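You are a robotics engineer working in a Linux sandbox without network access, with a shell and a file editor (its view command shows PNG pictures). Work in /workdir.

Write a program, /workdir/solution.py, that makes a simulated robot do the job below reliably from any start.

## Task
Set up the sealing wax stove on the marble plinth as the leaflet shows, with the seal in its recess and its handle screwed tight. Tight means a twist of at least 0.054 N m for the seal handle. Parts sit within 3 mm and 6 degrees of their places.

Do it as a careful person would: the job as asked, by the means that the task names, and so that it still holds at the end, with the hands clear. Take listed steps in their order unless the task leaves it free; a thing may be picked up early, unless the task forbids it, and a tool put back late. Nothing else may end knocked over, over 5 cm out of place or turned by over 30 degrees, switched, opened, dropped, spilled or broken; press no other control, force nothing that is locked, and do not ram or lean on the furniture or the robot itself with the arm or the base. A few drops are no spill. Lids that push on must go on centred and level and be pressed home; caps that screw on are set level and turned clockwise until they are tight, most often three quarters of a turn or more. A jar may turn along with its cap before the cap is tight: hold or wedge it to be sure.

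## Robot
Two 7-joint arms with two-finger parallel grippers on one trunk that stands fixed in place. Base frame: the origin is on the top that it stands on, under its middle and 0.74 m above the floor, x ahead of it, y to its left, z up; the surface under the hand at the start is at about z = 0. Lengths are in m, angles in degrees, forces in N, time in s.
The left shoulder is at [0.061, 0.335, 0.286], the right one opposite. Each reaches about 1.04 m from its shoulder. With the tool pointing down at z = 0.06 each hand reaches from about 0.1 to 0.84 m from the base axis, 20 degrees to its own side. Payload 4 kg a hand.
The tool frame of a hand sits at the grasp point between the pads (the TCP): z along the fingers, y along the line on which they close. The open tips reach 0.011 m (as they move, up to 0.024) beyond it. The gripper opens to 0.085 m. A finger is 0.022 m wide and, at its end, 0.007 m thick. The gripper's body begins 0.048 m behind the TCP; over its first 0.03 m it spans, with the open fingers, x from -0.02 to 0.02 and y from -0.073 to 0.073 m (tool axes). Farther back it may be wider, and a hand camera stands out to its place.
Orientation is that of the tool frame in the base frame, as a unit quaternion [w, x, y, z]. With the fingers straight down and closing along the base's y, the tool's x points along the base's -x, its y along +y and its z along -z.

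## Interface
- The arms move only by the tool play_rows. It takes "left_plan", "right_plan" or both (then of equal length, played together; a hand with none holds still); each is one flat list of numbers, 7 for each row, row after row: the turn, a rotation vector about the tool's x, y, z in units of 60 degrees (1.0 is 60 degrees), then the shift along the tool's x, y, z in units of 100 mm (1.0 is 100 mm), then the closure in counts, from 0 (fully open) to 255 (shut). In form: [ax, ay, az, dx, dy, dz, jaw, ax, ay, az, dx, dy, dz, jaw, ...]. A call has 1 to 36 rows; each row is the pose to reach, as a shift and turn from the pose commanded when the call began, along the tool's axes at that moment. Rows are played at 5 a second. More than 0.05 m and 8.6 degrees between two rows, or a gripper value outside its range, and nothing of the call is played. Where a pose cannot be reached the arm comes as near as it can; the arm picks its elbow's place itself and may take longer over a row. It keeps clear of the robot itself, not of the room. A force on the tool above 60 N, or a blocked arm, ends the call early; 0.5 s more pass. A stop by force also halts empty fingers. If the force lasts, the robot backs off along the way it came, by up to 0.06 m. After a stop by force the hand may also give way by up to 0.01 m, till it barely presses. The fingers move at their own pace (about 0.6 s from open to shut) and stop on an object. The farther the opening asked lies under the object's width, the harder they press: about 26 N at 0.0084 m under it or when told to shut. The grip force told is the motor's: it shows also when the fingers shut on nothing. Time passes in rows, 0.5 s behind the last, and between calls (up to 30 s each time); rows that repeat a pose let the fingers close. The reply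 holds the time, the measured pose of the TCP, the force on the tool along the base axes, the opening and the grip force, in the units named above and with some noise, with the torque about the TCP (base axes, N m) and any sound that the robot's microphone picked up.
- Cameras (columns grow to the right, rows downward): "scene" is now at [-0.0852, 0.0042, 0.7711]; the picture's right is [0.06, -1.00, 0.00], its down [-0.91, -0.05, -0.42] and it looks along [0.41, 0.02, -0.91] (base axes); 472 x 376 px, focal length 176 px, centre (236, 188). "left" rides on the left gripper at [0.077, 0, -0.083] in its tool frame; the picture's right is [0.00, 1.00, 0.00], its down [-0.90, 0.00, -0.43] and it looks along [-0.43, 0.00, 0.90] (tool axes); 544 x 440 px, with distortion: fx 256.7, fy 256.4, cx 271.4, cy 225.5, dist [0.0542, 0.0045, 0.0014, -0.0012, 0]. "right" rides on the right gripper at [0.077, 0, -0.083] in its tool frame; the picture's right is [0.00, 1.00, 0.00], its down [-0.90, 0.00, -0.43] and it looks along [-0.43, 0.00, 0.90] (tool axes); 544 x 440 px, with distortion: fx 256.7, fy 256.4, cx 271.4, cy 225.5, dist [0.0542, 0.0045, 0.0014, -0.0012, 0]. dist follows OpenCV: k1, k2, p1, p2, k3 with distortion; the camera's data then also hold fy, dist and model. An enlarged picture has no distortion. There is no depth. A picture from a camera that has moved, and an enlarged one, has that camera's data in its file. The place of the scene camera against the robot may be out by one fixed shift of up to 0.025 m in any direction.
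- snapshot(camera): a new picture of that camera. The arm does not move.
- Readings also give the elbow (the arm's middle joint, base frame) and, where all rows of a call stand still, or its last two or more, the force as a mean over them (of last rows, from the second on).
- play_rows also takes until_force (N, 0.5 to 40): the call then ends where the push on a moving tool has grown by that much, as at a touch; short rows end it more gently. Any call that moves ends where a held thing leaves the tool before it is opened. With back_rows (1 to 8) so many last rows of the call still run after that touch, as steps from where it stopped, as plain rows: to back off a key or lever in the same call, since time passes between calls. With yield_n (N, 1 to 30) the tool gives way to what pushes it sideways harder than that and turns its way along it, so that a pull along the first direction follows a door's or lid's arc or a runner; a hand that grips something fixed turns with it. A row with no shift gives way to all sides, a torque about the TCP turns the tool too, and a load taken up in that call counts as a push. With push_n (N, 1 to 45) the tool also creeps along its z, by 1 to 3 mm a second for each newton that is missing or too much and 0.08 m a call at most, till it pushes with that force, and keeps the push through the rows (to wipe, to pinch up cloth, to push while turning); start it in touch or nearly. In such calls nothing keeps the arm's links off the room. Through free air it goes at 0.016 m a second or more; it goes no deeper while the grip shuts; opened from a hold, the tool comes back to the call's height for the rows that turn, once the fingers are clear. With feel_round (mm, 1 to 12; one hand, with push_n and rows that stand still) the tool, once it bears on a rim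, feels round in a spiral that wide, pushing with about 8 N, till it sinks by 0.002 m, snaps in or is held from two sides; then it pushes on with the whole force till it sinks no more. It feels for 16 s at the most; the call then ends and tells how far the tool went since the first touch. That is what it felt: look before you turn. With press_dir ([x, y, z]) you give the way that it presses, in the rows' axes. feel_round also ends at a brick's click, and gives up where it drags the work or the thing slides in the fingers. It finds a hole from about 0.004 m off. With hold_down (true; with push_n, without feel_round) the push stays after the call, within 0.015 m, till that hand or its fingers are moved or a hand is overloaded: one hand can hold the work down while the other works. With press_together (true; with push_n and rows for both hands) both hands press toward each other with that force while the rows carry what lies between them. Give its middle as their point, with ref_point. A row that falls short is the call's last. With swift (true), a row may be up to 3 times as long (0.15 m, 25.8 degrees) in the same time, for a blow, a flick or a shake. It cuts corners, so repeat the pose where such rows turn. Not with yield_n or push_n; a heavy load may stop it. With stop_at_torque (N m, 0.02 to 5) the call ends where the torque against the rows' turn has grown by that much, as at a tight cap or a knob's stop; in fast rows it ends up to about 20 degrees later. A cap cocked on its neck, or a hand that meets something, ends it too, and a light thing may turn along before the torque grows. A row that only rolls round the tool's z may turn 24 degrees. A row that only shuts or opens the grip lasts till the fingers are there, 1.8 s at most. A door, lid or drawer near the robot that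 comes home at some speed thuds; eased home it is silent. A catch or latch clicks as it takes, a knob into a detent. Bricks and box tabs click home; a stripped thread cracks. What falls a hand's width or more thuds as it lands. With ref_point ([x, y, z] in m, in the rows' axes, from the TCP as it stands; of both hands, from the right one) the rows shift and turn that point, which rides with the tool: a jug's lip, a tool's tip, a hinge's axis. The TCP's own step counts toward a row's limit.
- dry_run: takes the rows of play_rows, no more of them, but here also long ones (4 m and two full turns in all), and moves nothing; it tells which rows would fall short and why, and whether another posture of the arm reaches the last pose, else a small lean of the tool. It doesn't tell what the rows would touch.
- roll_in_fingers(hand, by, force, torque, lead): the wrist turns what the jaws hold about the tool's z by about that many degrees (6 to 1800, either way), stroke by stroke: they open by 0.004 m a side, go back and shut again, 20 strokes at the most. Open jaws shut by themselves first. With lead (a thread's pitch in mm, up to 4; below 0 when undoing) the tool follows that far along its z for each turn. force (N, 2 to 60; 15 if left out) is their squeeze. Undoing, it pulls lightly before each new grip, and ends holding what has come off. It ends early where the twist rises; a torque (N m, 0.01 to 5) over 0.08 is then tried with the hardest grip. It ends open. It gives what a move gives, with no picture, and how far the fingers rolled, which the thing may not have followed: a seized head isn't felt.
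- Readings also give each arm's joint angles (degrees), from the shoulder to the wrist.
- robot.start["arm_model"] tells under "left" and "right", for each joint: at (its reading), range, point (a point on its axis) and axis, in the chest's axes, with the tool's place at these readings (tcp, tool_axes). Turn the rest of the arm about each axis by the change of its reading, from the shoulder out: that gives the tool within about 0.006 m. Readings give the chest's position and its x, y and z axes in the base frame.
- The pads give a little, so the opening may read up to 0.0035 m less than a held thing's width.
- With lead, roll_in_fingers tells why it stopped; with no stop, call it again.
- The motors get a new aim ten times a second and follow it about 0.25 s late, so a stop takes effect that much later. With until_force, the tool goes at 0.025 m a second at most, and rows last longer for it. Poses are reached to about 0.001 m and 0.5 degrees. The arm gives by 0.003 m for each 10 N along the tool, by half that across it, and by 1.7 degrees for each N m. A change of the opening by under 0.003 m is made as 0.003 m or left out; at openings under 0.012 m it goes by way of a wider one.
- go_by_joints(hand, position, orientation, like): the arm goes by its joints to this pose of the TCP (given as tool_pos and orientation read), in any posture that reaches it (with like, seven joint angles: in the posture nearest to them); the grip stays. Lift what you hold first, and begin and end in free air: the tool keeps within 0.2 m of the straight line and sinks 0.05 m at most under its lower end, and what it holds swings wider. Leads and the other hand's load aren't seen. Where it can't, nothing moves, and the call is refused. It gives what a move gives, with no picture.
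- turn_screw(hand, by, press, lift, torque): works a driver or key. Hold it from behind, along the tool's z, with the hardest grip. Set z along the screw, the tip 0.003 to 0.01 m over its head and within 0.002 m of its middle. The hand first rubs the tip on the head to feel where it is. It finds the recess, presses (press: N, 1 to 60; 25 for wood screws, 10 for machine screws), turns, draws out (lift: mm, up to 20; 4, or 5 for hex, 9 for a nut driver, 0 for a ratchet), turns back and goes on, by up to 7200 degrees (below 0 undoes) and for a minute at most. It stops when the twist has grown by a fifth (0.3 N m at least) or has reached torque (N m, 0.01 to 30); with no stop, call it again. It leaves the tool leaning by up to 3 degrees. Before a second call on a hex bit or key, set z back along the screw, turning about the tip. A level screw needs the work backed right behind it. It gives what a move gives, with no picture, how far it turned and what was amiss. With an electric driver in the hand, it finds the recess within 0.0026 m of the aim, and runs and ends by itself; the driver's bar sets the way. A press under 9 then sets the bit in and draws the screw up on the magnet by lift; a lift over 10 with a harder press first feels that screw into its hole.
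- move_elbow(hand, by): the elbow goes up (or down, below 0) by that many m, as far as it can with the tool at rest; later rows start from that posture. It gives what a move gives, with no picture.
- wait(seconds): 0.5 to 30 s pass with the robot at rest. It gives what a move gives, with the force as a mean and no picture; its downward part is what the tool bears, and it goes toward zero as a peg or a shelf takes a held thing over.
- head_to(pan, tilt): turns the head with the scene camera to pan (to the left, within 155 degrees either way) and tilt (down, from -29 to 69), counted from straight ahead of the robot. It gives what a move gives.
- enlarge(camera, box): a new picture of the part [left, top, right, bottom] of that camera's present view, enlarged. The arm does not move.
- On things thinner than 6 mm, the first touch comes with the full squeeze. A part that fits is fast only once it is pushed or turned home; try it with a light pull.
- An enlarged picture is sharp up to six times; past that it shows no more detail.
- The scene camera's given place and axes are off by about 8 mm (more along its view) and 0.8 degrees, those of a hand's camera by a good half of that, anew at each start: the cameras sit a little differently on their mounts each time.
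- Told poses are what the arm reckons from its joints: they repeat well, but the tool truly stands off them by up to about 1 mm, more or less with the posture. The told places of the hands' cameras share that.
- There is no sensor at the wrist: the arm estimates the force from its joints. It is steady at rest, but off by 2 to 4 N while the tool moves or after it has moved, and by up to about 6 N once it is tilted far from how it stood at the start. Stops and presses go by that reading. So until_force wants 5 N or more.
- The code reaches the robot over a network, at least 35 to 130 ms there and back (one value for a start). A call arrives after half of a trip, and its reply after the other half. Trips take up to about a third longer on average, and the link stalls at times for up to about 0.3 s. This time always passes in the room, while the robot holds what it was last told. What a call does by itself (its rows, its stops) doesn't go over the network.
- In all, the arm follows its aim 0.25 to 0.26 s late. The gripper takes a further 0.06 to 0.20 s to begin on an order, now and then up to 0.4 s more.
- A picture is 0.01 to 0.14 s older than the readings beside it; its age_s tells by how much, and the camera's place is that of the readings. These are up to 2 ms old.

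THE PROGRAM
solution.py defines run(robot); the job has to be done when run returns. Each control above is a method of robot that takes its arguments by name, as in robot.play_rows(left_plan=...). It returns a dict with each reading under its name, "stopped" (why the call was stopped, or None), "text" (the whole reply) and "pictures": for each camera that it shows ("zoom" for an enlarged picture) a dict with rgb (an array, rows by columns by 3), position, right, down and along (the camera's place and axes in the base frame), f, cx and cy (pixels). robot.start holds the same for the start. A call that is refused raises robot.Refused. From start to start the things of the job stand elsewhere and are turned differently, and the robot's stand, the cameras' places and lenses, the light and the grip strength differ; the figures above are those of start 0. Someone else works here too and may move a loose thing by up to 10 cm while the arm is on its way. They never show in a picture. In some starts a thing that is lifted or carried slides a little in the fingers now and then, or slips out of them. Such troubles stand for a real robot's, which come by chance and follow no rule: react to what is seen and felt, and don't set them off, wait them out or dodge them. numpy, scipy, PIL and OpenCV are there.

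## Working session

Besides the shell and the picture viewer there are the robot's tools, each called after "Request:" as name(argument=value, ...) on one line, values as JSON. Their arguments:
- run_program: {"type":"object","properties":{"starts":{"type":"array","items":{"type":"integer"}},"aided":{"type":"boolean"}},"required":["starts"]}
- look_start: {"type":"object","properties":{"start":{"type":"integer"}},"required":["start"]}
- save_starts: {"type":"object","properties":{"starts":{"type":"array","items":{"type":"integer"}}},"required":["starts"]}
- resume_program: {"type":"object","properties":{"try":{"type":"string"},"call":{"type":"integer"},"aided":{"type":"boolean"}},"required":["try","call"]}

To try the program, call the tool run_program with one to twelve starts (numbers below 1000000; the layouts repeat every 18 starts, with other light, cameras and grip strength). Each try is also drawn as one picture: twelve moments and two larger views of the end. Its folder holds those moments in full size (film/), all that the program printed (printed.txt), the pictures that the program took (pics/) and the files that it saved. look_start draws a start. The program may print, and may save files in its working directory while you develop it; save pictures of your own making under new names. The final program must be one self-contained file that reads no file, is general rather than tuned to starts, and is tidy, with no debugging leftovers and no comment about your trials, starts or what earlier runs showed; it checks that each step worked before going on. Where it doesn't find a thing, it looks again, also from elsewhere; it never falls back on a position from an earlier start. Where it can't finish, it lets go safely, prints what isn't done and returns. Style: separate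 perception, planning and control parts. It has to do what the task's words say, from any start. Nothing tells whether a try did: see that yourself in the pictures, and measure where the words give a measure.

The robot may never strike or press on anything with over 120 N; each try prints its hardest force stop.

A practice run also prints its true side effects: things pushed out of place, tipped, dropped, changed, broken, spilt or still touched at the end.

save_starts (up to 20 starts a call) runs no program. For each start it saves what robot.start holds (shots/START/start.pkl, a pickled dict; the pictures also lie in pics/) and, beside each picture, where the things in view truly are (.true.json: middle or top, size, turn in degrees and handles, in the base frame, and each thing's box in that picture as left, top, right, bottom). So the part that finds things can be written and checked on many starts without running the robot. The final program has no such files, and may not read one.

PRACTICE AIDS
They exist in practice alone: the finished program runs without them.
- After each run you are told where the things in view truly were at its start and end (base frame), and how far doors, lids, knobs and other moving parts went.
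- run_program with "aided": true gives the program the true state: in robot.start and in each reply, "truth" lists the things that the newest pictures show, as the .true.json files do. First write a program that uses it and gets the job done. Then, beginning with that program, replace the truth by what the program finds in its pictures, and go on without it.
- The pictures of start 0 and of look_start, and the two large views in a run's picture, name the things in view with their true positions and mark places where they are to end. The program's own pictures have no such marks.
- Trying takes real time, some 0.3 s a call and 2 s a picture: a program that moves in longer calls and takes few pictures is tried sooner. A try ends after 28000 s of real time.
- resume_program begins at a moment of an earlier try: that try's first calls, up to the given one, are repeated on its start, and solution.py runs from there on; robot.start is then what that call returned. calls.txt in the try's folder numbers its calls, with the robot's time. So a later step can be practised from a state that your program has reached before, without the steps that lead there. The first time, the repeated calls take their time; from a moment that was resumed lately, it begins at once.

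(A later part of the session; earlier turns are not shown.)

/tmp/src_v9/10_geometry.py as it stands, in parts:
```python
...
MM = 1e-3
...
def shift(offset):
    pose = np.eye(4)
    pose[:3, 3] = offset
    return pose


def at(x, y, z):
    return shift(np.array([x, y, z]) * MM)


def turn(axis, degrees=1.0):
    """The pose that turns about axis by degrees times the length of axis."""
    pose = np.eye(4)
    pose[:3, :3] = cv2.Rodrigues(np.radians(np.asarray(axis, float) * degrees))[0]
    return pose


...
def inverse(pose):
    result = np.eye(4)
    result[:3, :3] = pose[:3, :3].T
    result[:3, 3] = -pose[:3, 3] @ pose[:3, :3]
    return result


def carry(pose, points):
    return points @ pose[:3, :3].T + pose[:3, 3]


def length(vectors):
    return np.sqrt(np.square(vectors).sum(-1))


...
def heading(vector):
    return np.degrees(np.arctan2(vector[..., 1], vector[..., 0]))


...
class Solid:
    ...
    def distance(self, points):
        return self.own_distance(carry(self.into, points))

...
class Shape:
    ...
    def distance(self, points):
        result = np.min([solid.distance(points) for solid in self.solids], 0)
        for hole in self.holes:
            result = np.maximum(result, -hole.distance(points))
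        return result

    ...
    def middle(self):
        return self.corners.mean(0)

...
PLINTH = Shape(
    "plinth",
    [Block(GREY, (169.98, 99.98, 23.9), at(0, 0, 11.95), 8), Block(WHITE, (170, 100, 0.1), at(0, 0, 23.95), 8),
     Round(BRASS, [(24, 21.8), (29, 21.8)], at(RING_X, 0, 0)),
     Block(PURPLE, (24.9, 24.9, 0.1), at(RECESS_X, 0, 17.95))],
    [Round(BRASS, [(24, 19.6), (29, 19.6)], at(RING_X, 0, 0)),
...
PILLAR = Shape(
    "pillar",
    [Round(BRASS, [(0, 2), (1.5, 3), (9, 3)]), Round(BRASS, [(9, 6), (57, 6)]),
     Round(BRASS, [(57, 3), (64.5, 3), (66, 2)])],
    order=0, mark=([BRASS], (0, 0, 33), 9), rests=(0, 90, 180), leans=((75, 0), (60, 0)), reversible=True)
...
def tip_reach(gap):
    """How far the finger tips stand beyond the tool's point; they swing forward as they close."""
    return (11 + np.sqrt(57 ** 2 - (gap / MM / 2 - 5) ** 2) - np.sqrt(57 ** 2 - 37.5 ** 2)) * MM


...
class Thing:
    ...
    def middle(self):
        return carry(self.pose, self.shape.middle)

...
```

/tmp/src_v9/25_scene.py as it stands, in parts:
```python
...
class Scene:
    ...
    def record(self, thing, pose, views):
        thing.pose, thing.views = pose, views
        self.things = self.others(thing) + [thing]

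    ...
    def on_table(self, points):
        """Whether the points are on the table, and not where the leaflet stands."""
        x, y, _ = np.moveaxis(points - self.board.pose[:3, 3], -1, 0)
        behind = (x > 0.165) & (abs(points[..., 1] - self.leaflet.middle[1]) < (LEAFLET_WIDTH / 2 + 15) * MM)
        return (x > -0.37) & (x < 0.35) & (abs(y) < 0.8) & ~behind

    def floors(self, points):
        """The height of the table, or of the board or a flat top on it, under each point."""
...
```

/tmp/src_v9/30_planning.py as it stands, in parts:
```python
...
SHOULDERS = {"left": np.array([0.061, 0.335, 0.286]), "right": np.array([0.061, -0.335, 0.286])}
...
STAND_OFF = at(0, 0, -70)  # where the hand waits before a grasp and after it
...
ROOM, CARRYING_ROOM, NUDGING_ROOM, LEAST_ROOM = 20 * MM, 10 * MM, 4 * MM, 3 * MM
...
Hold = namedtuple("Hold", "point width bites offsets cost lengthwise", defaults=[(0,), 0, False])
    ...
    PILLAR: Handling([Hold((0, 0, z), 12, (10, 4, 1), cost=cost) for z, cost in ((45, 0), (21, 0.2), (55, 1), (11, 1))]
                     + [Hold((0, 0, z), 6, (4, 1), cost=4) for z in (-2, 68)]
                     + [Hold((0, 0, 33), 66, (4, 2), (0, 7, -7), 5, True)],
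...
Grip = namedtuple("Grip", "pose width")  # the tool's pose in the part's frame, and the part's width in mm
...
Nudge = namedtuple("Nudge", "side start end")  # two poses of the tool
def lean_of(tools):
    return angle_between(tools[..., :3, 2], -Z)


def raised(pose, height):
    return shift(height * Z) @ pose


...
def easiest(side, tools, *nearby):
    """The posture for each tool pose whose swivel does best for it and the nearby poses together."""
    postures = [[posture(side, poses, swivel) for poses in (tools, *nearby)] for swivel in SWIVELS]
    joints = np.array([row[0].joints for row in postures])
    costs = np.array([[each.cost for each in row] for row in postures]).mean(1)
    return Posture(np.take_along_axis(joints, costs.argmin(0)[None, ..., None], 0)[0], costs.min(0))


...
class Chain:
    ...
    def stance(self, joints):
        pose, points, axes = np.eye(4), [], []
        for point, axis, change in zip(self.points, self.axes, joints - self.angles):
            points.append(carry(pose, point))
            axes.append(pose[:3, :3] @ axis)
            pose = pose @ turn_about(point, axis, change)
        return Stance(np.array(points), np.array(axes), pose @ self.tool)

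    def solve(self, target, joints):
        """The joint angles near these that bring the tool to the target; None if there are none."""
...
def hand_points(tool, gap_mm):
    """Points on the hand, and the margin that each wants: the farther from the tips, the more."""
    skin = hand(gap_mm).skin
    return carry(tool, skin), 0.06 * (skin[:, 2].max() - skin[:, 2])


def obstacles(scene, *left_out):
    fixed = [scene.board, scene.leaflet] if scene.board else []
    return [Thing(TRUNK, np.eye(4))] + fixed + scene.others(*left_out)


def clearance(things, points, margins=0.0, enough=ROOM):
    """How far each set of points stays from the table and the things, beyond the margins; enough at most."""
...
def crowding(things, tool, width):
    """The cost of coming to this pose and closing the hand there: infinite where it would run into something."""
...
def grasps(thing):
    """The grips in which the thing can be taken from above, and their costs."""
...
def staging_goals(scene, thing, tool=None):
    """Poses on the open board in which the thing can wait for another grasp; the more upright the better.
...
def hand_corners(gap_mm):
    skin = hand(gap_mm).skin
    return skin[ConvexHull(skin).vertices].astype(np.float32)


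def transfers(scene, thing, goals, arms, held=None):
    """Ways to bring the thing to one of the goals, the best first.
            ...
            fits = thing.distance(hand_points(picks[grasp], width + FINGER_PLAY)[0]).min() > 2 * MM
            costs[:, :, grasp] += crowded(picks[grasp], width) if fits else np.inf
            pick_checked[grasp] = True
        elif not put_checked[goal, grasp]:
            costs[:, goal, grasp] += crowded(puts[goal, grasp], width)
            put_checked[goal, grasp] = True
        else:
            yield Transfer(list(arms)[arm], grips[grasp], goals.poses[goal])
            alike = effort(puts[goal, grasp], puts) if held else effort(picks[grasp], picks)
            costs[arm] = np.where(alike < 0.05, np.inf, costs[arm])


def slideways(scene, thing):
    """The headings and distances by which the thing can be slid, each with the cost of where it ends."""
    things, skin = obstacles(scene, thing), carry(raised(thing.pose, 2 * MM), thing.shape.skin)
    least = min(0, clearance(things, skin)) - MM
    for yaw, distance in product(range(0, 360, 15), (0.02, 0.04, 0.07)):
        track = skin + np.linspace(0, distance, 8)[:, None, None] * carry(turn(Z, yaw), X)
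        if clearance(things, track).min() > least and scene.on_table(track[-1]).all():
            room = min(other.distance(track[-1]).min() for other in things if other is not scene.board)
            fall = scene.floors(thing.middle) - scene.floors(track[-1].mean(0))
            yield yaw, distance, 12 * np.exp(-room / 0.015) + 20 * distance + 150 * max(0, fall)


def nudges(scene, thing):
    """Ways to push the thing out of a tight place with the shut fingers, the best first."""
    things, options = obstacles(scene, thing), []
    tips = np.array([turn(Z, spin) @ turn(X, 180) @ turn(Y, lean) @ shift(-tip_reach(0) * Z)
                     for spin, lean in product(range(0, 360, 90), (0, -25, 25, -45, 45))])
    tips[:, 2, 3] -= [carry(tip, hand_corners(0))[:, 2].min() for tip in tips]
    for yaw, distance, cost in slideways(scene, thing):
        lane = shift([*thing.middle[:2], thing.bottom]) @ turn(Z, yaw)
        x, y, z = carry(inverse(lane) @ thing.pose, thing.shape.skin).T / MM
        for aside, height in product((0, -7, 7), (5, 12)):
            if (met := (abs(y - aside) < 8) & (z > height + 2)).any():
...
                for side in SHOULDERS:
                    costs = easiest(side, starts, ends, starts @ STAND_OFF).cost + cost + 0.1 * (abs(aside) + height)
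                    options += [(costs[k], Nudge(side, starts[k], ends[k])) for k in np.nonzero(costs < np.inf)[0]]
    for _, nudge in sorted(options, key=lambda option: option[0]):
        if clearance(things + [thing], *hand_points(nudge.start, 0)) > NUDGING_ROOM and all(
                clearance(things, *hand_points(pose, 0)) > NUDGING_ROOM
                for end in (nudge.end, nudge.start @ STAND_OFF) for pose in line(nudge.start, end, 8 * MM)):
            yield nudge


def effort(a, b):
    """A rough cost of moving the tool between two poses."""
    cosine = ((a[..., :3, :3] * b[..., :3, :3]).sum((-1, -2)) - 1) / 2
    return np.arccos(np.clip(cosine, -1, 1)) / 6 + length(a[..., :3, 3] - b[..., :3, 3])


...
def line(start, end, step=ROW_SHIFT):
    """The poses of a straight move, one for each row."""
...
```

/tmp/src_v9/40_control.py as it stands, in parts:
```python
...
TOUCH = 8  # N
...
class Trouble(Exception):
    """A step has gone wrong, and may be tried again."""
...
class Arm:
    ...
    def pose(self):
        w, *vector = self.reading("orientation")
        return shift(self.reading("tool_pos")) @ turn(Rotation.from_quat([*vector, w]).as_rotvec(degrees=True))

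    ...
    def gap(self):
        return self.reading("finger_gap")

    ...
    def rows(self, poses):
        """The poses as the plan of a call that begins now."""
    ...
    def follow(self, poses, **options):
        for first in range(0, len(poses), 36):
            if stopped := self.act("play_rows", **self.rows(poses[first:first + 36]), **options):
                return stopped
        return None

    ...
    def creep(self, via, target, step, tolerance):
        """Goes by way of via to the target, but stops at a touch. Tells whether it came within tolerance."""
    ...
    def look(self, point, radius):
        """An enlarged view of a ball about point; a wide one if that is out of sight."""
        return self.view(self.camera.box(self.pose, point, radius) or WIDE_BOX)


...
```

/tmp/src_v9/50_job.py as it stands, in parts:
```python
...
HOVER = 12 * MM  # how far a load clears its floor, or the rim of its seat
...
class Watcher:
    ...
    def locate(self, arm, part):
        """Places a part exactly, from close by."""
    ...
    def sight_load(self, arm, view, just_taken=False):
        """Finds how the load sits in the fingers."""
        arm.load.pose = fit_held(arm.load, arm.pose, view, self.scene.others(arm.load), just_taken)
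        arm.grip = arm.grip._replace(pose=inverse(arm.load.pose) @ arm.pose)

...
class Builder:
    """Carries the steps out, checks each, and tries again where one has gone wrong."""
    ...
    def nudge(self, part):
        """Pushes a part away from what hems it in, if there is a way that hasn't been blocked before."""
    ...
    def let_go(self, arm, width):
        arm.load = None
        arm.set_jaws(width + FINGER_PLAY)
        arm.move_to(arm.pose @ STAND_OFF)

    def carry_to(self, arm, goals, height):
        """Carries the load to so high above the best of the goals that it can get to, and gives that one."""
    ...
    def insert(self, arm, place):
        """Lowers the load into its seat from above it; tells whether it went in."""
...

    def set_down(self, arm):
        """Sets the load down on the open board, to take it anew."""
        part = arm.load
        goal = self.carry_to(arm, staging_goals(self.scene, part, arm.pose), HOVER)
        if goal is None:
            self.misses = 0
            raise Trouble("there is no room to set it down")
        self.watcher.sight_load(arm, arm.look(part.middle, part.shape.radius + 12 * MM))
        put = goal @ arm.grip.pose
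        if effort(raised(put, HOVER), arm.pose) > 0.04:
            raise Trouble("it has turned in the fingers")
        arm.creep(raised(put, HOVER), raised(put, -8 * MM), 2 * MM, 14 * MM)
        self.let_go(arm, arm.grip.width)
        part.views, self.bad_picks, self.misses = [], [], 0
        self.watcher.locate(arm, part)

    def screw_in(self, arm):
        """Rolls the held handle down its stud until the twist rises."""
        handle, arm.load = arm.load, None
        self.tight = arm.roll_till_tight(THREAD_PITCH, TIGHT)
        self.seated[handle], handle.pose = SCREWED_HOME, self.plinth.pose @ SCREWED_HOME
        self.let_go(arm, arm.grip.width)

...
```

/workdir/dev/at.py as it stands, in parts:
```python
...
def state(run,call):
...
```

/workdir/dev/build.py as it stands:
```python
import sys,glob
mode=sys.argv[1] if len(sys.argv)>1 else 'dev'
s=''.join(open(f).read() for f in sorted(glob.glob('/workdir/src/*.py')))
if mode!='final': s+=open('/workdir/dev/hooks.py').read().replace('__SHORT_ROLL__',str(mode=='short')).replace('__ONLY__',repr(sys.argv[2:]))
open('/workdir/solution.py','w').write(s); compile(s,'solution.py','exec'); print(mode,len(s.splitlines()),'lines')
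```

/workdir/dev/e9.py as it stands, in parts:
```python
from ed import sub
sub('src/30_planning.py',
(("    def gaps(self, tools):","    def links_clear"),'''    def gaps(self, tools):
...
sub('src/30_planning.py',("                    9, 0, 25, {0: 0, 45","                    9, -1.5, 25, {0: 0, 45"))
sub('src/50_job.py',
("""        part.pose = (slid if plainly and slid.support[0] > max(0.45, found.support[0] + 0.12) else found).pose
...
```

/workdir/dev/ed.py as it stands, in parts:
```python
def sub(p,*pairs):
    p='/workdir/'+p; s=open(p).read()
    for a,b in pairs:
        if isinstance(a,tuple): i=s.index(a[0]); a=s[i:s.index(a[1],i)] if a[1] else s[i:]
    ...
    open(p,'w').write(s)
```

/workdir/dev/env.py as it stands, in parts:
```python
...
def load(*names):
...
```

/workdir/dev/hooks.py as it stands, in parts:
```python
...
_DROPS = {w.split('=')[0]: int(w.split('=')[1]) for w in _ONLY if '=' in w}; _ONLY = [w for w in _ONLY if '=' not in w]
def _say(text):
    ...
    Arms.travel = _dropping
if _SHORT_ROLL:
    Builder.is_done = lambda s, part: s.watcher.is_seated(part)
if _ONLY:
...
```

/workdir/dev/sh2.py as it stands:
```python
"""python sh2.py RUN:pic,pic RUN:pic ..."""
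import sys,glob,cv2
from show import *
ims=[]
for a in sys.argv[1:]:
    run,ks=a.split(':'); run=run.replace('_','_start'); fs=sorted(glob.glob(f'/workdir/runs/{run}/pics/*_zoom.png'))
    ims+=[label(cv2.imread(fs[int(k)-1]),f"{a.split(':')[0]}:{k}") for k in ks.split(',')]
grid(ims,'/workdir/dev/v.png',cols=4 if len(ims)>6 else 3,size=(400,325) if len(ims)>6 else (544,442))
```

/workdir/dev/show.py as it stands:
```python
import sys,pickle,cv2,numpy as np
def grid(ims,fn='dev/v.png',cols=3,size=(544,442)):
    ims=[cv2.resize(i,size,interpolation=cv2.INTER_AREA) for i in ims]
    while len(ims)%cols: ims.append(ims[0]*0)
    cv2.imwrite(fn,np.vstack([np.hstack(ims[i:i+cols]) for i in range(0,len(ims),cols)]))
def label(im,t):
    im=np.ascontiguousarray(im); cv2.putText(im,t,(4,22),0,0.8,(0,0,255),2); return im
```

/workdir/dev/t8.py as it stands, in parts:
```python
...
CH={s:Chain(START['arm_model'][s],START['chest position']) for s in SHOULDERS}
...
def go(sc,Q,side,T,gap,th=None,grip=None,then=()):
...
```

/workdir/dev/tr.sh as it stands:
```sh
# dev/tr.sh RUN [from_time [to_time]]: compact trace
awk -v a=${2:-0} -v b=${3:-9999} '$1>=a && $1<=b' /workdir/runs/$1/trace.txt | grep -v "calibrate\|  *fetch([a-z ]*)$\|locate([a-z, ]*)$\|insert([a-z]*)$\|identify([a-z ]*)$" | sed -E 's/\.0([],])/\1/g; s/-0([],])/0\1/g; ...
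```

```bash
cd /workdir; python dev/sh2.py 032_159:64,65,72 032_161:72,73,74 2>&1 | tail -2; python - <<'E'
import pickle
_,L=pickle.load(open('/workdir/runs/032_start159/log.pkl','rb'))
for k in (237,250,269,285,302,313):
    r=L[k][2]; print(k,L[k][0],r['left_finger_gap'],r['right_finger_gap'])
E
echo == 160; W=135 bash dev/tr.sh 032_start160 | grep -B3 "didn't get" | grep -v "^--" | head -20
```

```text
237 play_rows 0.0748 0.0
250 play_rows 0.0 0.0148
269 play_rows 0.0148 0.0
285 play_rows 0.0 0.0148
302 play_rows 0.0748 0.0
313 play_rows 0.0 0.0148
== 160
 420.4 c192 p50 travel(left) ok [273,-85,89] lean40 j[68,50,-31,98,63,76,28]
 421.4 c194 p51 accept(pillar) ok s[0.64] d[1.6,0.6,0.3] r[0.2,-0.6,0.3]
 429.6 c196 p51 creep() NO left[-0.9,-0.6,1.9]
 431.7 c198 p51 fetch(pillar) TROUBLE the fingers didn't get hold of it
 444.3 c199 p51 travel(left) ok [274,-85,89] lean40 j[68,50,-30,98,62,75,-151]
 445.3 c201 p52 accept(pillar) ok s[0.62,0.55] d[-2.2,0.2,0.3] r[0.1,-0.3,0.2]
 454.4 c202 p52 creep() ok left[-0.5,-0.7,1.7]
 457.9 c205 p52 fetch(pillar) TROUBLE the fingers didn't get hold of it
 473.4 c208 p52 travel(right) ok [361,-59,103] lean2 j[13,36,-43,112,37,44,33]
 474.4 c210 p53 accept(pillar) ok s[0.59] d[0.6,-0.3,0.2] r[0.2,-0.5,0.7]
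 482.5 c211 p53 creep() ok left[-0.8,0.1,0.1]
 487.1 c214 p53 fetch(pillar) TROUBLE the fingers didn't get hold of it
 516.1 c221 p54 travel(left) ok [445,-22,98] lean30 j[15,59,-32,66,2,77,122]
 517.1 c223 p55 accept(pillar) ok s[0.44,0.55,0.55] d[0.3,0.5,0] r[1.4,0.5,179.8]
 527.1 c224 p55 creep() ok left[-0.3,-0.1,0.1]
 530.8 c227 p55 fetch(pillar) TROUBLE the fingers didn't get hold of it
```

View /workdir/dev/v.png

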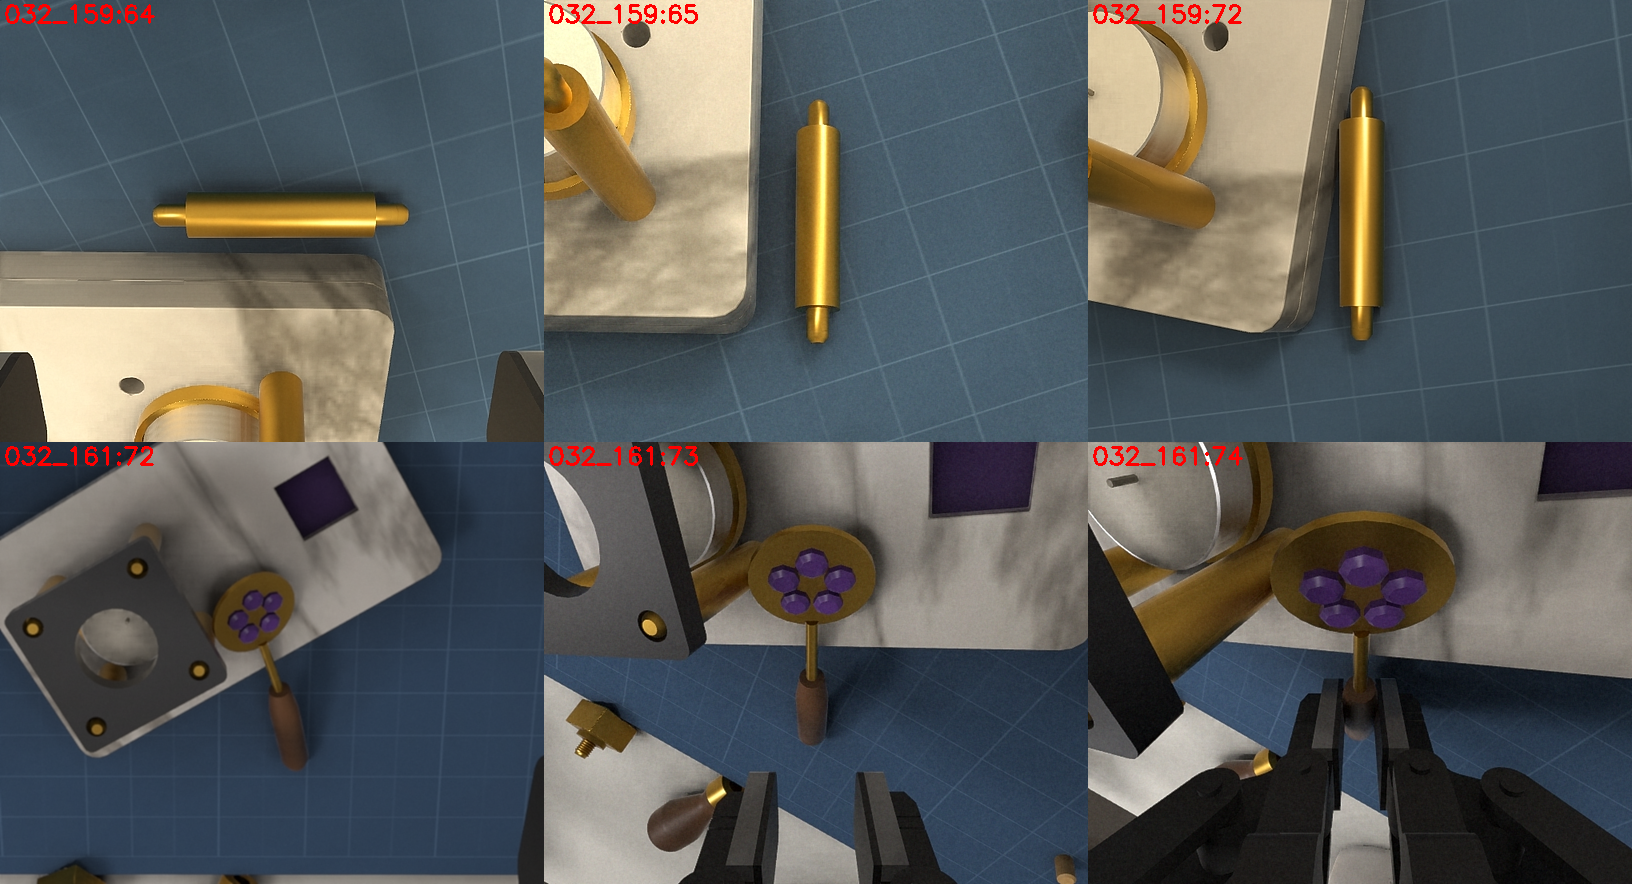

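```bash
cd /workdir; echo "pin holds that worked:"; grep -h "sight_load" runs/0[23]*/trace.txt | grep -c "gap[456]\.[0-9]"; echo "lengthwise:"; grep -h "sight_load" runs/0[23]*/trace.txt | grep -c "gap6[3-7]\.[0-9]"; cd dev; cat > b1.py <<'E'
from at import *
sc,T,arms,V,P=state('032_start159',326)
pl=[t for t in T if t.shape is PLINTH][0]; th=[t for t in T if t.shape is PILLAR and t.pose[2,2]**2<0.1][0]
if th not in sc.things: sc.record(th,th.pose,[])
loc=inverse(pl.pose)@th.pose; print('local',carry(loc,PILLAR.middle)/MM,loc[:3,2],'bottom',th.bottom/MM)
G,C=grasps(th); O=obstacles(sc,th); rows=[]
for g,c in zip(G,C):
    p=th.pose@g.pose; fits=th.distance(hand_points(p,g.width+9)[0]).min()/MM; cr=crowding(O,p,g.width)
    if np.isfinite(cr): rows.append((c+cr,g.width,lean_of(p),fits,cr,[round(float(easiest(s,p,p@STAND_OFF).cost),1) for s in SHOULDERS]))
for r in sorted(rows)[:14]: print([round(float(x),1) for x in r[:5]],r[5])
Q={s:a['q'] for s,a in arms.items()}
for tr in islice(transfers(sc,th,staging_goals(sc,th),Q),6): print(tr.side,tr.grip.width,round(lean_of(th.pose@tr.grip.pose)))
E
python b1.py 2>&1 | grep -v "^pillar\|^tea\|^replay"
```

```text
pin holds that worked:
6
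lengthwise:
4
local [-51.75 -58.34   4.95] [-0.99 -0.16  0.  ] bottom 10.880646662583933
[11.4, 6.0, 30.0, 4.0, 7.2] [1.9, 1.2]
[12.2, 66.0, 20.0, 4.5, 6.7] [0.7, 1.2]
[12.5, 66.0, 20.0, 4.5, 6.7] [0.5, 0.3]
[12.6, 6.0, 30.0, 4.0, 7.2] [1.1, 0.6]
right 6 30
right 6 30
left 6 30
left 6 30
```

```bash
cd /workdir && python - <<'E'
import sys; sys.path.insert(0,'dev')
from ed import sub
sub('src/30_planning.py',
("[Hold((0, 0, z), 6, (4, 1), cost=4) for z in (-2, 68)]","[Hold((0, 0, z), 6, (4, 2), (0, 6, -6), 4) for z in (3.5, 62.5)]"),
("""            alike = effort(puts[goal, grasp], puts) if held else effort(picks[grasp], picks)
            costs[arm] = np.where(alike < 0.05, np.inf, costs[arm])
""","""            alike = effort(puts[goal, grasp], puts) if held else effort(picks[grasp], picks)
            costs[arm] = np.where(alike < 0.05, np.inf, costs[arm])
            costs[arm, length((goals.poses - goals.poses[goal])[:, :3, 3]) < 0.07] += 5 * bool(held)
"""),
(("def slideways(scene, thing):","def effort(a, b):"),'''def slideways(scene, thing):
    """The headings and distances by which the thing can be slid, each with the cost of where it ends."""
    things, skin = obstacles(scene, thing), carry(raised(thing.pose, 2 * MM), thing.shape.skin)
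    walls = [other for other in things if other is not scene.board]
    along_wall = heading(min(walls, key=lambda wall: wall.distance(skin).min()).pose[:3, 0])
    least = min(0, clearance(things, skin)) - MM
    for yaw, distance in product(along_wall + np.arange(0, 360, 15), (0.02, 0.04, 0.07)):
        track = skin + np.linspace(0, distance, 8)[:, None, None] * carry(turn(Z, yaw), X)
        if clearance(things, track).min() > least and scene.on_table(track[-1]).all():
            room = min(wall.distance(track[-1]).min() for wall in walls)
            fall = scene.floors(thing.middle) - scene.floors(track[-1].mean(0))
            yield yaw, distance, 12 * np.exp(-room / 0.015) + 20 * distance + 150 * max(0, fall)


def nudges(scene, thing):
    """Ways to push the thing out of a tight place with the shut fingers, the best first."""
    def pushes_only_it(start, end):
        def track(to):
            return np.array([hand_points(pose, 0)[0] for pose in line(start, to, 7 * MM)])

        points, margins = hand_points(start, 0)
        return (clearance(things + [thing], points, margins) > NUDGING_ROOM
                and thing.distance(track(end)).min() < -3.5 * MM
                and all(clearance(things, track(to), margins).min() > NUDGING_ROOM for to in (end, start @ STAND_OFF)))

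    things, options = obstacles(scene, thing), []
    tips = np.array([turn(Z, spin) @ turn(X, 180) @ turn(Y, lean) @ shift(-tip_reach(0) * Z)
                     for spin, lean in product(range(0, 360, 90), (0, -25, 25, -45, 45))])
    tips[:, 2, 3] -= [carry(tip, hand_corners(0))[:, 2].min() for tip in tips]
    for yaw, distance, cost in slideways(scene, thing):
        lane = shift([*thing.middle[:2], thing.bottom]) @ turn(Z, yaw)
        x, y, z = carry(inverse(lane) @ thing.pose, thing.shape.skin).T / MM
        for aside, height in product((0, -5, 5, -10, 10), (5, 12)):
            if (met := (abs(y - aside) < 11) & (z > height + 2)).any():
                starts = lane @ at(x[met].min() - 22, aside, height) @ tips
                ends = shift((distance + 11 * MM) * lane[:3, 0]) @ starts
                for side in SHOULDERS:
                    costs = easiest(side, starts, ends, starts @ STAND_OFF).cost + cost + 0.1 * (abs(aside) + height)
                    options += [(costs[k], Nudge(side, starts[k], ends[k])) for k in np.nonzero(costs < np.inf)[0]]
    options.sort(key=lambda option: option[0])
    return (nudge for _, nudge in options if pushes_only_it(nudge.start, nudge.end))


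'''))
sub('src/50_job.py',
(('    def set_down(self, arm):','    def screw_in(self, arm):'),'''    def set_down(self, arm):
        """Sets the load down on the open board to take it anew, or where it is if there is no way there."""
        part = arm.load
        goal = self.carry_to(arm, staging_goals(self.scene, part, arm.pose), HOVER)
        if goal is None:
            arm.follow(line(arm.pose, raised(arm.pose, -part.bottom), 3 * MM), until_force=TOUCH)
            self.bad_picks.append((arm.side, arm.pose))
        else:
            self.watcher.sight_load(arm, arm.look(part.middle, part.shape.radius + 12 * MM))
            put = goal @ arm.grip.pose
            if effort(raised(put, HOVER), arm.pose) > 0.04:
                raise Trouble("it has turned in the fingers")
            arm.creep(raised(put, HOVER), raised(put, -8 * MM), 2 * MM, 14 * MM)
            self.bad_picks = []
        self.let_go(arm, arm.grip.width)
        part.views, self.misses = [], 0
        self.watcher.locate(arm, part)

'''))
E
awk 'length>120{print FILENAME": "FNR}' src/*.py; cd dev; cat > b2.py <<'E'
from at import *
import t8
for call in (223,326):
    sc,T,arms,V,P=state('032_start159',call)
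    pl=[t for t in T if t.shape is PLINTH][0]; th=[t for t in T if t.shape is PILLAR and t.pose[2,2]**2<0.1][0]
    if th not in sc.things: sc.record(th,th.pose,[])
    Q={s:a['q'] for s,a in arms.items()}
    print(call,[(tr.side,tr.grip.width,round(lean_of(th.pose@tr.grip.pose))) for tr in islice(transfers(sc,th,staging_goals(sc,th),Q),4)])
t0=time.time()
for nu in islice(nudges(sc,th),3): print(nu.side,[carry(inverse(pl.pose)@p,tip_reach(0)*Z)/MM for p in nu[1:]],round(lean_of(nu.start)),round(time.time()-t0))
sc,T,arms,V,P=state('032_start161',320)
a=arms['right']; th=T[a['load']]; grip=Grip(*a['grip']); Q={s:a['q'] for s,a in arms.items()}; tool=t8.CH['right'].stance(Q['right']).tool
for tr in islice(transfers(sc,th,staging_goals(sc,th,tool),{'right':Q['right']},grip),4):
    put=tr.goal@grip.pose; print((put[:3,3]/MM).round(),t8.go(sc,dict(Q),'right',raised(put,HOVER),grip.width,th,grip,then=[put]))
E
python b2.py 2>&1 | grep -v "^pillar\|^tea\|^replay\|^spoon\|^plate"
```

```text
Still running in the background as job /tmp/bash_jobs.1000/d0570f25a7f6 (pid 12445).
```

```bash
cat /tmp/bash_jobs.1000/d0570f25a7f6/stdout; ps aux --sort=-%cpu | head -4 | cut -c1-150; ls -la /tmp/state_032*
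```

```text
USER       PID %CPU %MEM    VSZ   RSS TTY      STAT START   TIME COMMAND
root      2317  0.3  0.0      0     0 ?        I    Dec26   2:58 [kdamond.0]
-rw-r--r-- 1 agent agent 4644 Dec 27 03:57 /tmp/state_032_start159_223.pkl
-rw-r--r-- 1 agent agent 4644 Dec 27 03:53 /tmp/state_032_start159_326.pkl
```

```bash
cat /tmp/bash_jobs.1000/d0570f25a7f6/stdout; ls -la /tmp/state_032*; ps aux --sort=-%cpu | sed -n 2p | cut -c1-100; cat /workdir/dev/replay.py | head -40
```

```text
-rw-r--r-- 1 agent agent 4644 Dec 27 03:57 /tmp/state_032_start159_223.pkl
-rw-r--r-- 1 agent agent 4644 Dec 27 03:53 /tmp/state_032_start159_326.pkl
"""python dev/replay.py RUN [src]: runs the program of that try (or the present sources) on its recorded replies"""
import sys,glob,pickle,cv2,types,numpy as np
class Done(BaseException): pass
class Replay:
    replay=1
    class Refused(Exception): pass
    def __init__(s,run,stop=None):
        s.start,s.log=pickle.load(open(f'/workdir/runs/{run}/log.pkl','rb')); s.k=0; s.p=0; s.stop=stop
        s.pics=sorted(glob.glob(f'/workdir/runs/{run}/pics/*_zoom.png'))
    def __getattr__(s,name):
        def call(**kw):
            if s.k>=len(s.log) or s.k==s.stop: raise Done('end')
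            n,k,r=s.log[s.k]; s.k+=1
            if n!=name: raise Done(f'call {s.k}: recorded {n}, asked {name}')
            if isinstance(r,str): raise s.Refused(r)
            r=dict(r)
            if n=='enlarge':
                r['pictures']={'zoom':dict(r['pictures']['zoom'],rgb=cv2.imread(s.pics[s.p])[...,::-1].copy())}; s.p+=1
            return r
        return call
def module(run=None,only=[]):
    m=types.ModuleType('sol'); sys.modules['sol']=m
    if run: exec(compile(open(f'/workdir/runs/{run}/solution.py').read(),'solution.py','exec'),m.__dict__)
    else:
        for f in sorted(glob.glob('/workdir/src/*.py'))+['/workdir/dev/hooks.py']: exec(compile(open(f).read().replace('__SHORT_ROLL__','False').replace('__ONLY__',repr(only)),f,'exec'),m.__dict__)
    return m
def play(m,run,stop=None):
    try: m.run(Replay(run,stop))
    except Done as e: print('replay ended:',e)
if __name__=='__main__':
    m=module(None if len(sys.argv)>2 else sys.argv[1]); play(m,sys.argv[1]); print('\n'.join(m._TRACE))
```

```bash
kill -- -$(cat /tmp/bash_jobs.1000/d0570f25a7f6/pid); cd /workdir/dev; python - <<'E'
s=open('b2.py').read()
s=s.replace("state('032_start161',320)","state('032_start161',319)").replace("tool=t8.CH['right'].stance(Q['right']).tool","tool=raised(t8.CH['right'].stance(Q['right']).tool,0.021); Q['right']=t8.CH['right'].solve(tool,Q['right']); th.pose=tool@inverse(grip.pose)")
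open('b2.py','w').write(s)
E
timeout 500 python -u b2.py 2>&1 | grep -v "^pillar\|^tea\|^replay\|^spoon\|^plate"
```

```text
223 [('left', 66, 10), ('left', 66, 0), ('right', 66, 10), ('right', 66, 10)]
326 []
left [array([ -5.21, -68.33,   4.08]), array([-86.21, -68.33,   3.97])] 0 15
right [array([ -5.21, -68.33,   4.08]), array([-86.21, -68.33,   3.97])] 0 15
left [array([ -5.21, -68.33,   4.08]), array([-86.21, -68.33,   3.97])] 0 15
[184. -22.  44.] ('NOWAY', 0)
[209.  -1.  49.] ('NOWAY', 0)
[ 242. -472.   44.] ('7h7s g1 b32/39 cpu1.3', np.float64(6.9042175068751))
[181. -18.  44.] ('NOWAY', 0)
```

```bash
cd /workdir/dev && timeout 500 python resume.py 032_start159 326 short pillar >/dev/null 2>&1; wc -l ../solution.py
```

```text
2223 ../solution.py
```

Request:
resume_program(try="032_start159", call=326)

```text
start 159: the program ran to its end; ended at 805 s after 47 calls; force stops 0; side effects: none; picture: runs/033_start159/film.png
truly, at the start (base frame, m): marble plinth middle [0.275, -0.066, 0.026], turned 162.0 degrees; tea light middle [0.429, -0.022, 0.019], turned -85.0 degrees; brass pillar middle [0.33, 0.235, 0.046], turned -90.0 degrees; brass pillar middle [0.33, 0.175, 0.046], turned -90.0 degrees; stove plate middle [0.36, 0.095, 0.027], turned -90.0 degrees; melting spoon middle [0.47, -0.371, 0.015], turned 149.0 degrees; square seal head middle [0.162, -0.298, 0.011], turned -176.0 degrees; seal handle middle [0.155, -0.349, 0.013], turned 131.0 degrees; wax stove leaflet middle [0.605, -0.06, 0.133], turned -92.0 degrees; blue project board middle [0.34, -0.065, 0.012], turned -90.0 degrees
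truly, at the end (base frame, m): marble plinth middle [0.275, -0.066, 0.026], turned 162.0 degrees; tea light middle [0.308, -0.077, 0.043], turned -109.0 degrees; brass pillar middle [0.322, -0.103, 0.059], turned -70.0 degrees; brass pillar middle [0.335, -0.063, 0.059], turned -95.0 degrees; brass pillar middle [0.294, -0.051, 0.059], turned -49.0 degrees; brass pillar middle [0.282, -0.091, 0.059], turned -37.0 degrees; stove plate middle [0.36, 0.095, 0.027], turned -90.0 degrees; melting spoon middle [0.47, -0.372, 0.015], turned 150.0 degrees; square seal head middle [0.162, -0.298, 0.011], turned -176.0 degrees; seal handle middle [0.155, -0.349, 0.013], turned 131.0 degrees; towel middle [0.315, 0.558, 0.008], its own corners [[0.434, 0.708, 0.003], [0.252, 0.722, 0.001], [0.238, 0.407, 0.001], [0.368, 0.401, 0.001]], 44% lying open
Not done: seating the plate; seating the spoon; seating the seal head; seating the seal handle; tightening the seal handle.
```

```bash
cd /workdir; W=135 bash dev/tr.sh 033_start159 | grep -v "plinth\|sight_load" | head -16; cd dev && timeout 500 python resume.py 032_start161 316 short spoon >/dev/null 2>&1; wc -l ../solution.py
```

```text
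 0.0 c0 p0 install(pillar)
 0.0 c1 p1 is_seated(pillar) ok s[0.72] d[-0.2,0.2,0] r[0.1,-0.1,0]
 0.0 c1 p1 install(pillar)
 0.0 c2 p2 is_seated(pillar) ok s[0.77] d[0.4,-0.5,0] r[-0.5,-0.1,0]
 0.0 c2 p2 install(pillar)
 0.0 c3 p3 is_seated(pillar) ok s[0.8] d[0,-0.6,0.2] r[-0.1,-0.1,0]
 0.0 c3 p3 install(pillar)
 728.6 c5 p3 travel(right) ok [345,-4,100] lean10 j[51,37,-2,97,8,55,24]
 729.6 c7 p4 accept(pillar) ok s[0.75] d[-0.2,-0.3,0] r[0,0,-0.1]
 738.3 c8 p4 creep() ok left[0.8,0.8,1.4]
 741.2 c11 p5 set_down(right)
 747.0 c15 p5 travel(right) ok [400,-196,44] lean10 j[28,36,0,116,14,35,41]
 751.3 c18 p6 creep() ok left[-0.1,0.3,7.8]
 754.5 c22 p7 accept(pillar) ok s[0.77] d[0.2,-0.2,0] r[0,0,0.1]
 760.9 c23 p7 travel(right) ok [300,-580,220] lean0 j[-44,11,3,112,0,57,47]
 768.4 c26 p7 travel(left) ok [340,-197,98] lean30 j[56,50,-34,89,69,59,66]
2223 ../solution.py
```

Request:
resume_program(try="032_start161", call=316)

```text
start 161: the program ran to its end; ended at 751 s after 43 calls; force stops 0; side effects: none; picture: runs/034_start161/film.png
truly, at the start (base frame, m): marble plinth middle [0.303, -0.198, 0.026], turned -59.0 degrees; tea light middle [0.341, -0.052, 0.019], turned -3.0 degrees; brass pillar middle [0.21, 0.185, 0.046], turned -90.0 degrees; brass pillar middle [0.21, 0.125, 0.046], turned -90.0 degrees; brass pillar middle [0.28, 0.185, 0.046], turned -90.0 degrees; brass pillar middle [0.28, 0.125, 0.046], turned -90.0 degrees; stove plate middle [0.31, 0.045, 0.027], turned -90.0 degrees; melting spoon middle [0.35, -0.473, 0.019], turned 119.0 degrees; square seal head middle [0.138, -0.138, 0.02], turned 121.0 degrees; seal handle middle [0.112, -0.201, 0.013], turned -102.0 degrees; wax stove leaflet middle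 [0.556, -0.21, 0.133], turned -88.0 degrees; blue project board middle [0.29, -0.115, 0.012], turned -90.0 degrees
truly, at the end (base frame, m): marble plinth middle [0.303, -0.198, 0.026], turned -59.0 degrees; tea light middle [0.285, -0.169, 0.043], turned -5.0 degrees; brass pillar middle [0.293, -0.139, 0.059], turned -89.0 degrees; brass pillar middle [0.256, -0.161, 0.059], turned 120.0 degrees; brass pillar middle [0.278, -0.196, 0.059], turned 132.0 degrees; brass pillar middle [0.314, -0.175, 0.059], turned 45.0 degrees; stove plate middle [0.285, -0.168, 0.087], turned -60.0 degrees; melting spoon middle [0.267, -0.139, 0.094], turned -59.0 degrees; square seal head middle [0.138, -0.137, 0.02], turned 120.0 degrees; seal handle middle [0.112, -0.201, 0.013], turned -102.0 degrees; towel middle [0.265, 0.508, 0.008], its own corners [[0.384, 0.658, 0.003], [0.202, 0.672, 0.001], [0.188, 0.357, 0.001], [0.317, 0.352, 0.001]], 44% lying open
Not done: seating the seal head; seating the seal handle; tightening the seal handle.
```

```bash
cd /workdir; cp -r src /tmp/src_v10; python - <<'E'
s=open('dev/hooks.py').read()
s=s.replace("if _SHORT_ROLL:\n","""if _DROPS.get('force'):  # stress test: no grasp at first, then no way on at first
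    _plans, _carry_to, _seen = Builder.plans, Builder.carry_to, {}
    def _no_plans(s, part, place):
        _seen[part] = _seen.get(part, 0) + 1
        return iter(()) if _seen[part] == 1 and (part.shape is not PILLAR or len(_seen) == 2) else _plans(s, part, place)
    _refused = {}
    def _no_way(s, arm, goals, height):
        _refused[arm.load.shape] = _refused.get(arm.load.shape, 0) + 1
        if _refused[arm.load.shape] <= 2: _say('FORCED no way'); return None
        return _carry_to(s, arm, goals, height)
    Builder.plans, Builder.carry_to = _no_plans, _no_way
if _SHORT_ROLL:
""",1)
open('dev/hooks.py','w').write(s)
E
python dev/build.py short force=1
```

```text
short 2214 lines
```

Request:
run_program(starts=[162,165])

```text
start 162: the program ran to its end; ended at 679 s after 275 calls; force stops 0; side effects: none; picture: runs/035_start162/film.png
truly, at the start (base frame, m): marble plinth middle [0.335, 0.036, 0.026], turned 160.0 degrees; tea light middle [0.25, 0.219, 0.019], turned 139.0 degrees; brass pillar middle [0.26, 0.275, 0.046], turned -90.0 degrees; brass pillar middle [0.33, 0.335, 0.046], turned -90.0 degrees; brass pillar middle [0.33, 0.275, 0.046], turned -90.0 degrees; stove plate middle [0.36, 0.195, 0.027], turned -90.0 degrees; melting spoon middle [0.356, -0.285, 0.024], turned -109.0 degrees; square seal head middle [0.188, -0.261, 0.014], turned 88.0 degrees; seal handle middle [0.147, -0.047, 0.013], turned -99.0 degrees; blue project board middle [0.34, 0.035, 0.012], turned -90.0 degrees; wax stove leaflet middle [0.612, -0.038, 0.133], turned -89.0 degrees; towel middle [0.315, 0.658, 0.008], its own corners [[0.434, 0.808, 0.003], [0.252, 0.822, 0.001], [0.238, 0.507, 0.001], [0.368, 0.501, 0.001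]], 44% lying open
truly, at the end (base frame, m): marble plinth middle [0.335, 0.036, 0.026], turned 160.0 degrees; tea light middle [0.368, 0.024, 0.043], turned 77.0 degrees; brass pillar middle [0.38, -0.004, 0.059], turned -170.0 degrees; brass pillar middle [0.395, 0.036, 0.059], turned -161.0 degrees; brass pillar middle [0.355, 0.051, 0.059], turned -80.0 degrees; brass pillar middle [0.341, 0.012, 0.059], turned -95.0 degrees; stove plate middle [0.368, 0.024, 0.087], turned -110.0 degrees; melting spoon middle [0.376, -0.038, 0.033], turned -119.0 degrees; square seal head middle [0.188, -0.261, 0.014], turned 88.0 degrees; seal handle middle [0.147, -0.047, 0.013], turned -99.0 degrees; towel middle [0.315, 0.658, 0.008], its own corners [[0.434, 0.808, 0.003], [0.252, 0.822, 0.001], [0.238, 0.507, 0.001], [0.368, 0.501, 0.001]], 44% lying open
tea light: no hand can get at the tea light
pillar: no hand can get at the pillar
plate: no hand can get at the plate
spoon: no hand can get at the spoon
spoon: it has slipped out of the fingers
spoon: no hand can get at the spoon
spoon: no hand can get at the spoon
spoon: no hand can get at the spoon
Stopped: no hand can get at the spoon
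Not done: seating the spoon; seating the seal head; seating the seal handle; tightening the seal handle.

start 165: the program ran to its end; ended at 915 s after 443 calls; force stops 0; side effects: none; picture: runs/035_start165/film.png
truly, at the start (base frame, m): marble plinth middle [0.321, -0.135, 0.026], turned 166.0 degrees; tea light middle [0.436, -0.03, 0.019], turned 86.0 degrees; brass pillar middle [0.26, 0.235, 0.046], turned -90.0 degrees; brass pillar middle [0.26, 0.175, 0.046], turned -90.0 degrees; brass pillar middle [0.33, 0.235, 0.046], turned -90.0 degrees; brass pillar middle [0.33, 0.175, 0.046], turned -90.0 degrees; stove plate middle [0.36, 0.095, 0.027], turned -90.0 degrees; melting spoon middle [0.302, -0.312, 0.019], turned 102.0 degrees; square seal head middle [0.164, -0.116, 0.014], turned 19.0 degrees; seal handle middle [0.153, -0.31, 0.013], turned -124.0 degrees; blue project board middle [0.34, -0.065, 0.012], turned -90.0 degrees; wax stove leaflet middle [0.613, -0.042, 0.133], turned -90.0 degrees; towel middle [0.315, 0.558, 0.008], its own corners [[0.434, 0.708, 0.003], [0.252, 0.722, 0.001], [0.238, 0.407, 0.001], [0.367, 0.402, 0.001]], 44% lying open
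truly, at the end (base frame, m): marble plinth middle [0.321, -0.135, 0.026], turned 166.0 degrees; tea light middle [0.355, -0.143, 0.043], turned 100.0 degrees; brass pillar middle [0.37, -0.169, 0.059], turned -101.0 degrees; brass pillar middle [0.381, -0.128, 0.059], turned -155.0 degrees; brass pillar middle [0.34, -0.118, 0.059], turned -89.0 degrees; brass pillar middle [0.329, -0.158, 0.059], turned -149.0 degrees; stove plate middle [0.355, -0.144, 0.087], turned 166.0 degrees; melting spoon middle [0.388, -0.152, 0.094], turned 166.0 degrees; square seal head middle [0.271, -0.122, 0.043], turned 74.0 degrees; seal handle middle [0.271, -0.122, 0.089], turned 80.0 degrees; towel middle [0.315, 0.558, 0.008], its own corners [[0.434, 0.708, 0.003], [0.252, 0.722, 0.001], [0.238, 0.407, 0.001], [0.367, 0.402, 0.001]], 44% lying open
tea light: no hand can get at the tea light
pillar: no hand can get at the pillar
plate: no hand can get at the plate
plate: it has slipped out of the fingers
spoon: no hand can get at the spoon
spoon: it has slipped out of the fingers
seal head: no hand can get at the seal head
seal handle: no hand can get at the seal handle
Not done: tightening the seal handle.
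```

```bash
cd /workdir; W=140 bash dev/tr.sh 035_start162 | sed -n '/install(spoon/,$p' | grep -v "ok \[300,\|search(" | head -36; echo == 165;  W=140 bash dev/tr.sh 035_start165 | grep -A3 "push()\|FORCED" | grep "push\|accept\|TROUBLE it\|STOP" | head -30
```

```text
 427.9 c211 p62 install(spoon)
 427.9 c211 p62 nudge(spoon)
 448.3 c215 p62 travel(right) ok [425,-286,104] lean25 j[5,40,0,94,-2,70,-4]
 451.8 c216 p62 creep() ok left[-0.4,-0.2,0]
 458.8 c219 p62 push() ok [396,-286,41] lean25 by[-81,0,0]
 458.8 c219 p62 fetch(spoon) TROUBLE no hand can get at the spoon
 460.8 c220 p62 travel(right) ok [522,-286,327] lean7 j[5,27,0,68,-1,92,-5]
 462.4 c223 p64 accept(spoon) ok s[0.58] [297.6,-285.4,18.8]
 475.4 c225 p64 travel(right) ok [296,-277,111] lean10 j[48,24,60,135,-37,48,-18]
 476.4 c227 p65 accept(spoon) ok s[0.73] d[0.7,1.8,-0.4] r[0.2,-0.2,0.1]
 480.3 c228 p65 creep() ok left[-0.5,0.4,-0.4]
 481.6 c230 p66 sight_load(right) s[0.74,0.74] d[0,-0.4,-0.1] r[0.2,0.1,0.3] gap12.4
 483.2 c231 p66 FORCED no way
 483.2 c231 p66 set_down(right)
 483.2 c231 p66 FORCED no way
 489.3 c236 p67 accept(spoon) ok s[0.74] d[1.7,1.1,0.3] r[2.5,-4.1,1.8]
 506.5 c244 p67 travel(left) ok [273,-253,111] lean10 j[72,46,-1,75,9,50,-23]
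 507.5 c246 p68 accept(spoon) ok s[0.78] d[-0.7,0.2,-0.2] r[0.4,1.3,0.4]
 511.3 c247 p68 creep() ok left[-0.1,1.1,-0.3]
 512.7 c249 p69 sight_load(left) s[0.8,0.85] d[0.4,0.4,-0.3] r[0.3,0.2,0.1] gap12.0
 528.5 c256 p69 STOP go_by_joints stopped (left hand): the held thing left the tool; the commanded pose is now the measured one
 528.5 c256 p69 POSTURE off [3,0,1,-1,-1,0,-12]
 530.1 c257 p69 travel(left) TROUBLE it has slipped out of the fingers
 539.8 c258 p69 travel(left) ok [430,-11,303] lean12 j[49,21,1,82,9,69,-50]
 541.4 c261 p71 accept(spoon) ok s[0.7] [373.1,-38.3,24.3]
 541.4 c261 p71 nudge(spoon)
 541.4 c261 p71 fetch(spoon) TROUBLE no hand can get at the spoon
 574.1 c262 p71 travel(left) ok [410,-38,303] lean12 j[52,22,1,80,10,70,-55]
 575.0 c265 p73 accept(spoon) ok s[0.67] [375,-37.5,30.5]
 575.0 c265 p73 nudge(spoon)
 575.0 c265 p73 fetch(spoon) TROUBLE no hand can get at the spoon
 607.5 c266 p73 travel(left) ok [412,-38,303] lean12 j[52,22,1,80,10,70,-54]
 608.4 c269 p75 accept(spoon) ok s[0.67] [374.7,-37.6,30.5]
 608.4 c269 p75 nudge(spoon)
 608.4 c269 p75 fetch(spoon) TROUBLE no hand can get at the spoon
 640.9 c270 p75 travel(left) ok [412,-38,303] lean12 j[52,22,1,80,10,70,-54]
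== 165
 90.4 c26 p15 push() ok [465,-59,41] lean0 by[-22,22,0]
 122.6 c43 p20 accept(tea light) ok s[0.8] d[0.3,0,0.1] r[0,0,-0.5]
 127.6 c46 p21 accept(tea light) ok s[0.81] d[-0.4,-0.2,0] r[0,0,-2.9]
 231.2 c107 p42 accept(pillar) ok s[0.63] d[-0.1,-0.1,0.2] r[0,-0.3,0.1]
 238.1 c110 p43 accept(pillar) ok s[0.61] d[-0.9,0.5,0] r[0.8,1.1,-0.1]
 442.7 c214 p67 accept(plate) ok s[0.69] d[0,0,0.1] r[0,0.1,0.1]
 447.6 c217 p68 accept(plate) ok s[0.7] d[0.8,-0.8,-0.1] r[-0.1,0,0.1]
 524.4 c258 p76 push() ok [324,-395,41] lean25 by[-8,30,0]
 555.6 c275 p81 accept(spoon) ok s[0.64] d[-0.3,-0.7,0.6] r[0.2,-0.8,0.1]
 563.9 c278 p82 accept(spoon) ok s[0.69] d[0.6,-0.4,-0.4] r[0.7,-1,-0.1]
 652.5 c321 p90 push() ok [173,-149,30] lean0 by[-8,30,0]
 685.5 c338 p95 accept(head) ok s[0.6] d[0.4,-0.3,0] r[-0.2,-0.1,0.1]
 693.9 c341 p96 accept(head) ok s[0.61,0.66] d[0.5,-0.6,-0.2] r[-0.1,0.1,-0.2]
 748.8 c366 p101 push() ok [117,-260,30] lean25 by[22,-22,0]
 789.1 c389 p106 accept(handle) ok s[0.48] d[0.3,-0.4,-0.3] r[-2,1.1,-0.2]
 800.1 c392 p107 accept(handle) ok s[0.64] d[2,-1.5,0.1] r[-0.4,-0.6,-0.1]
```

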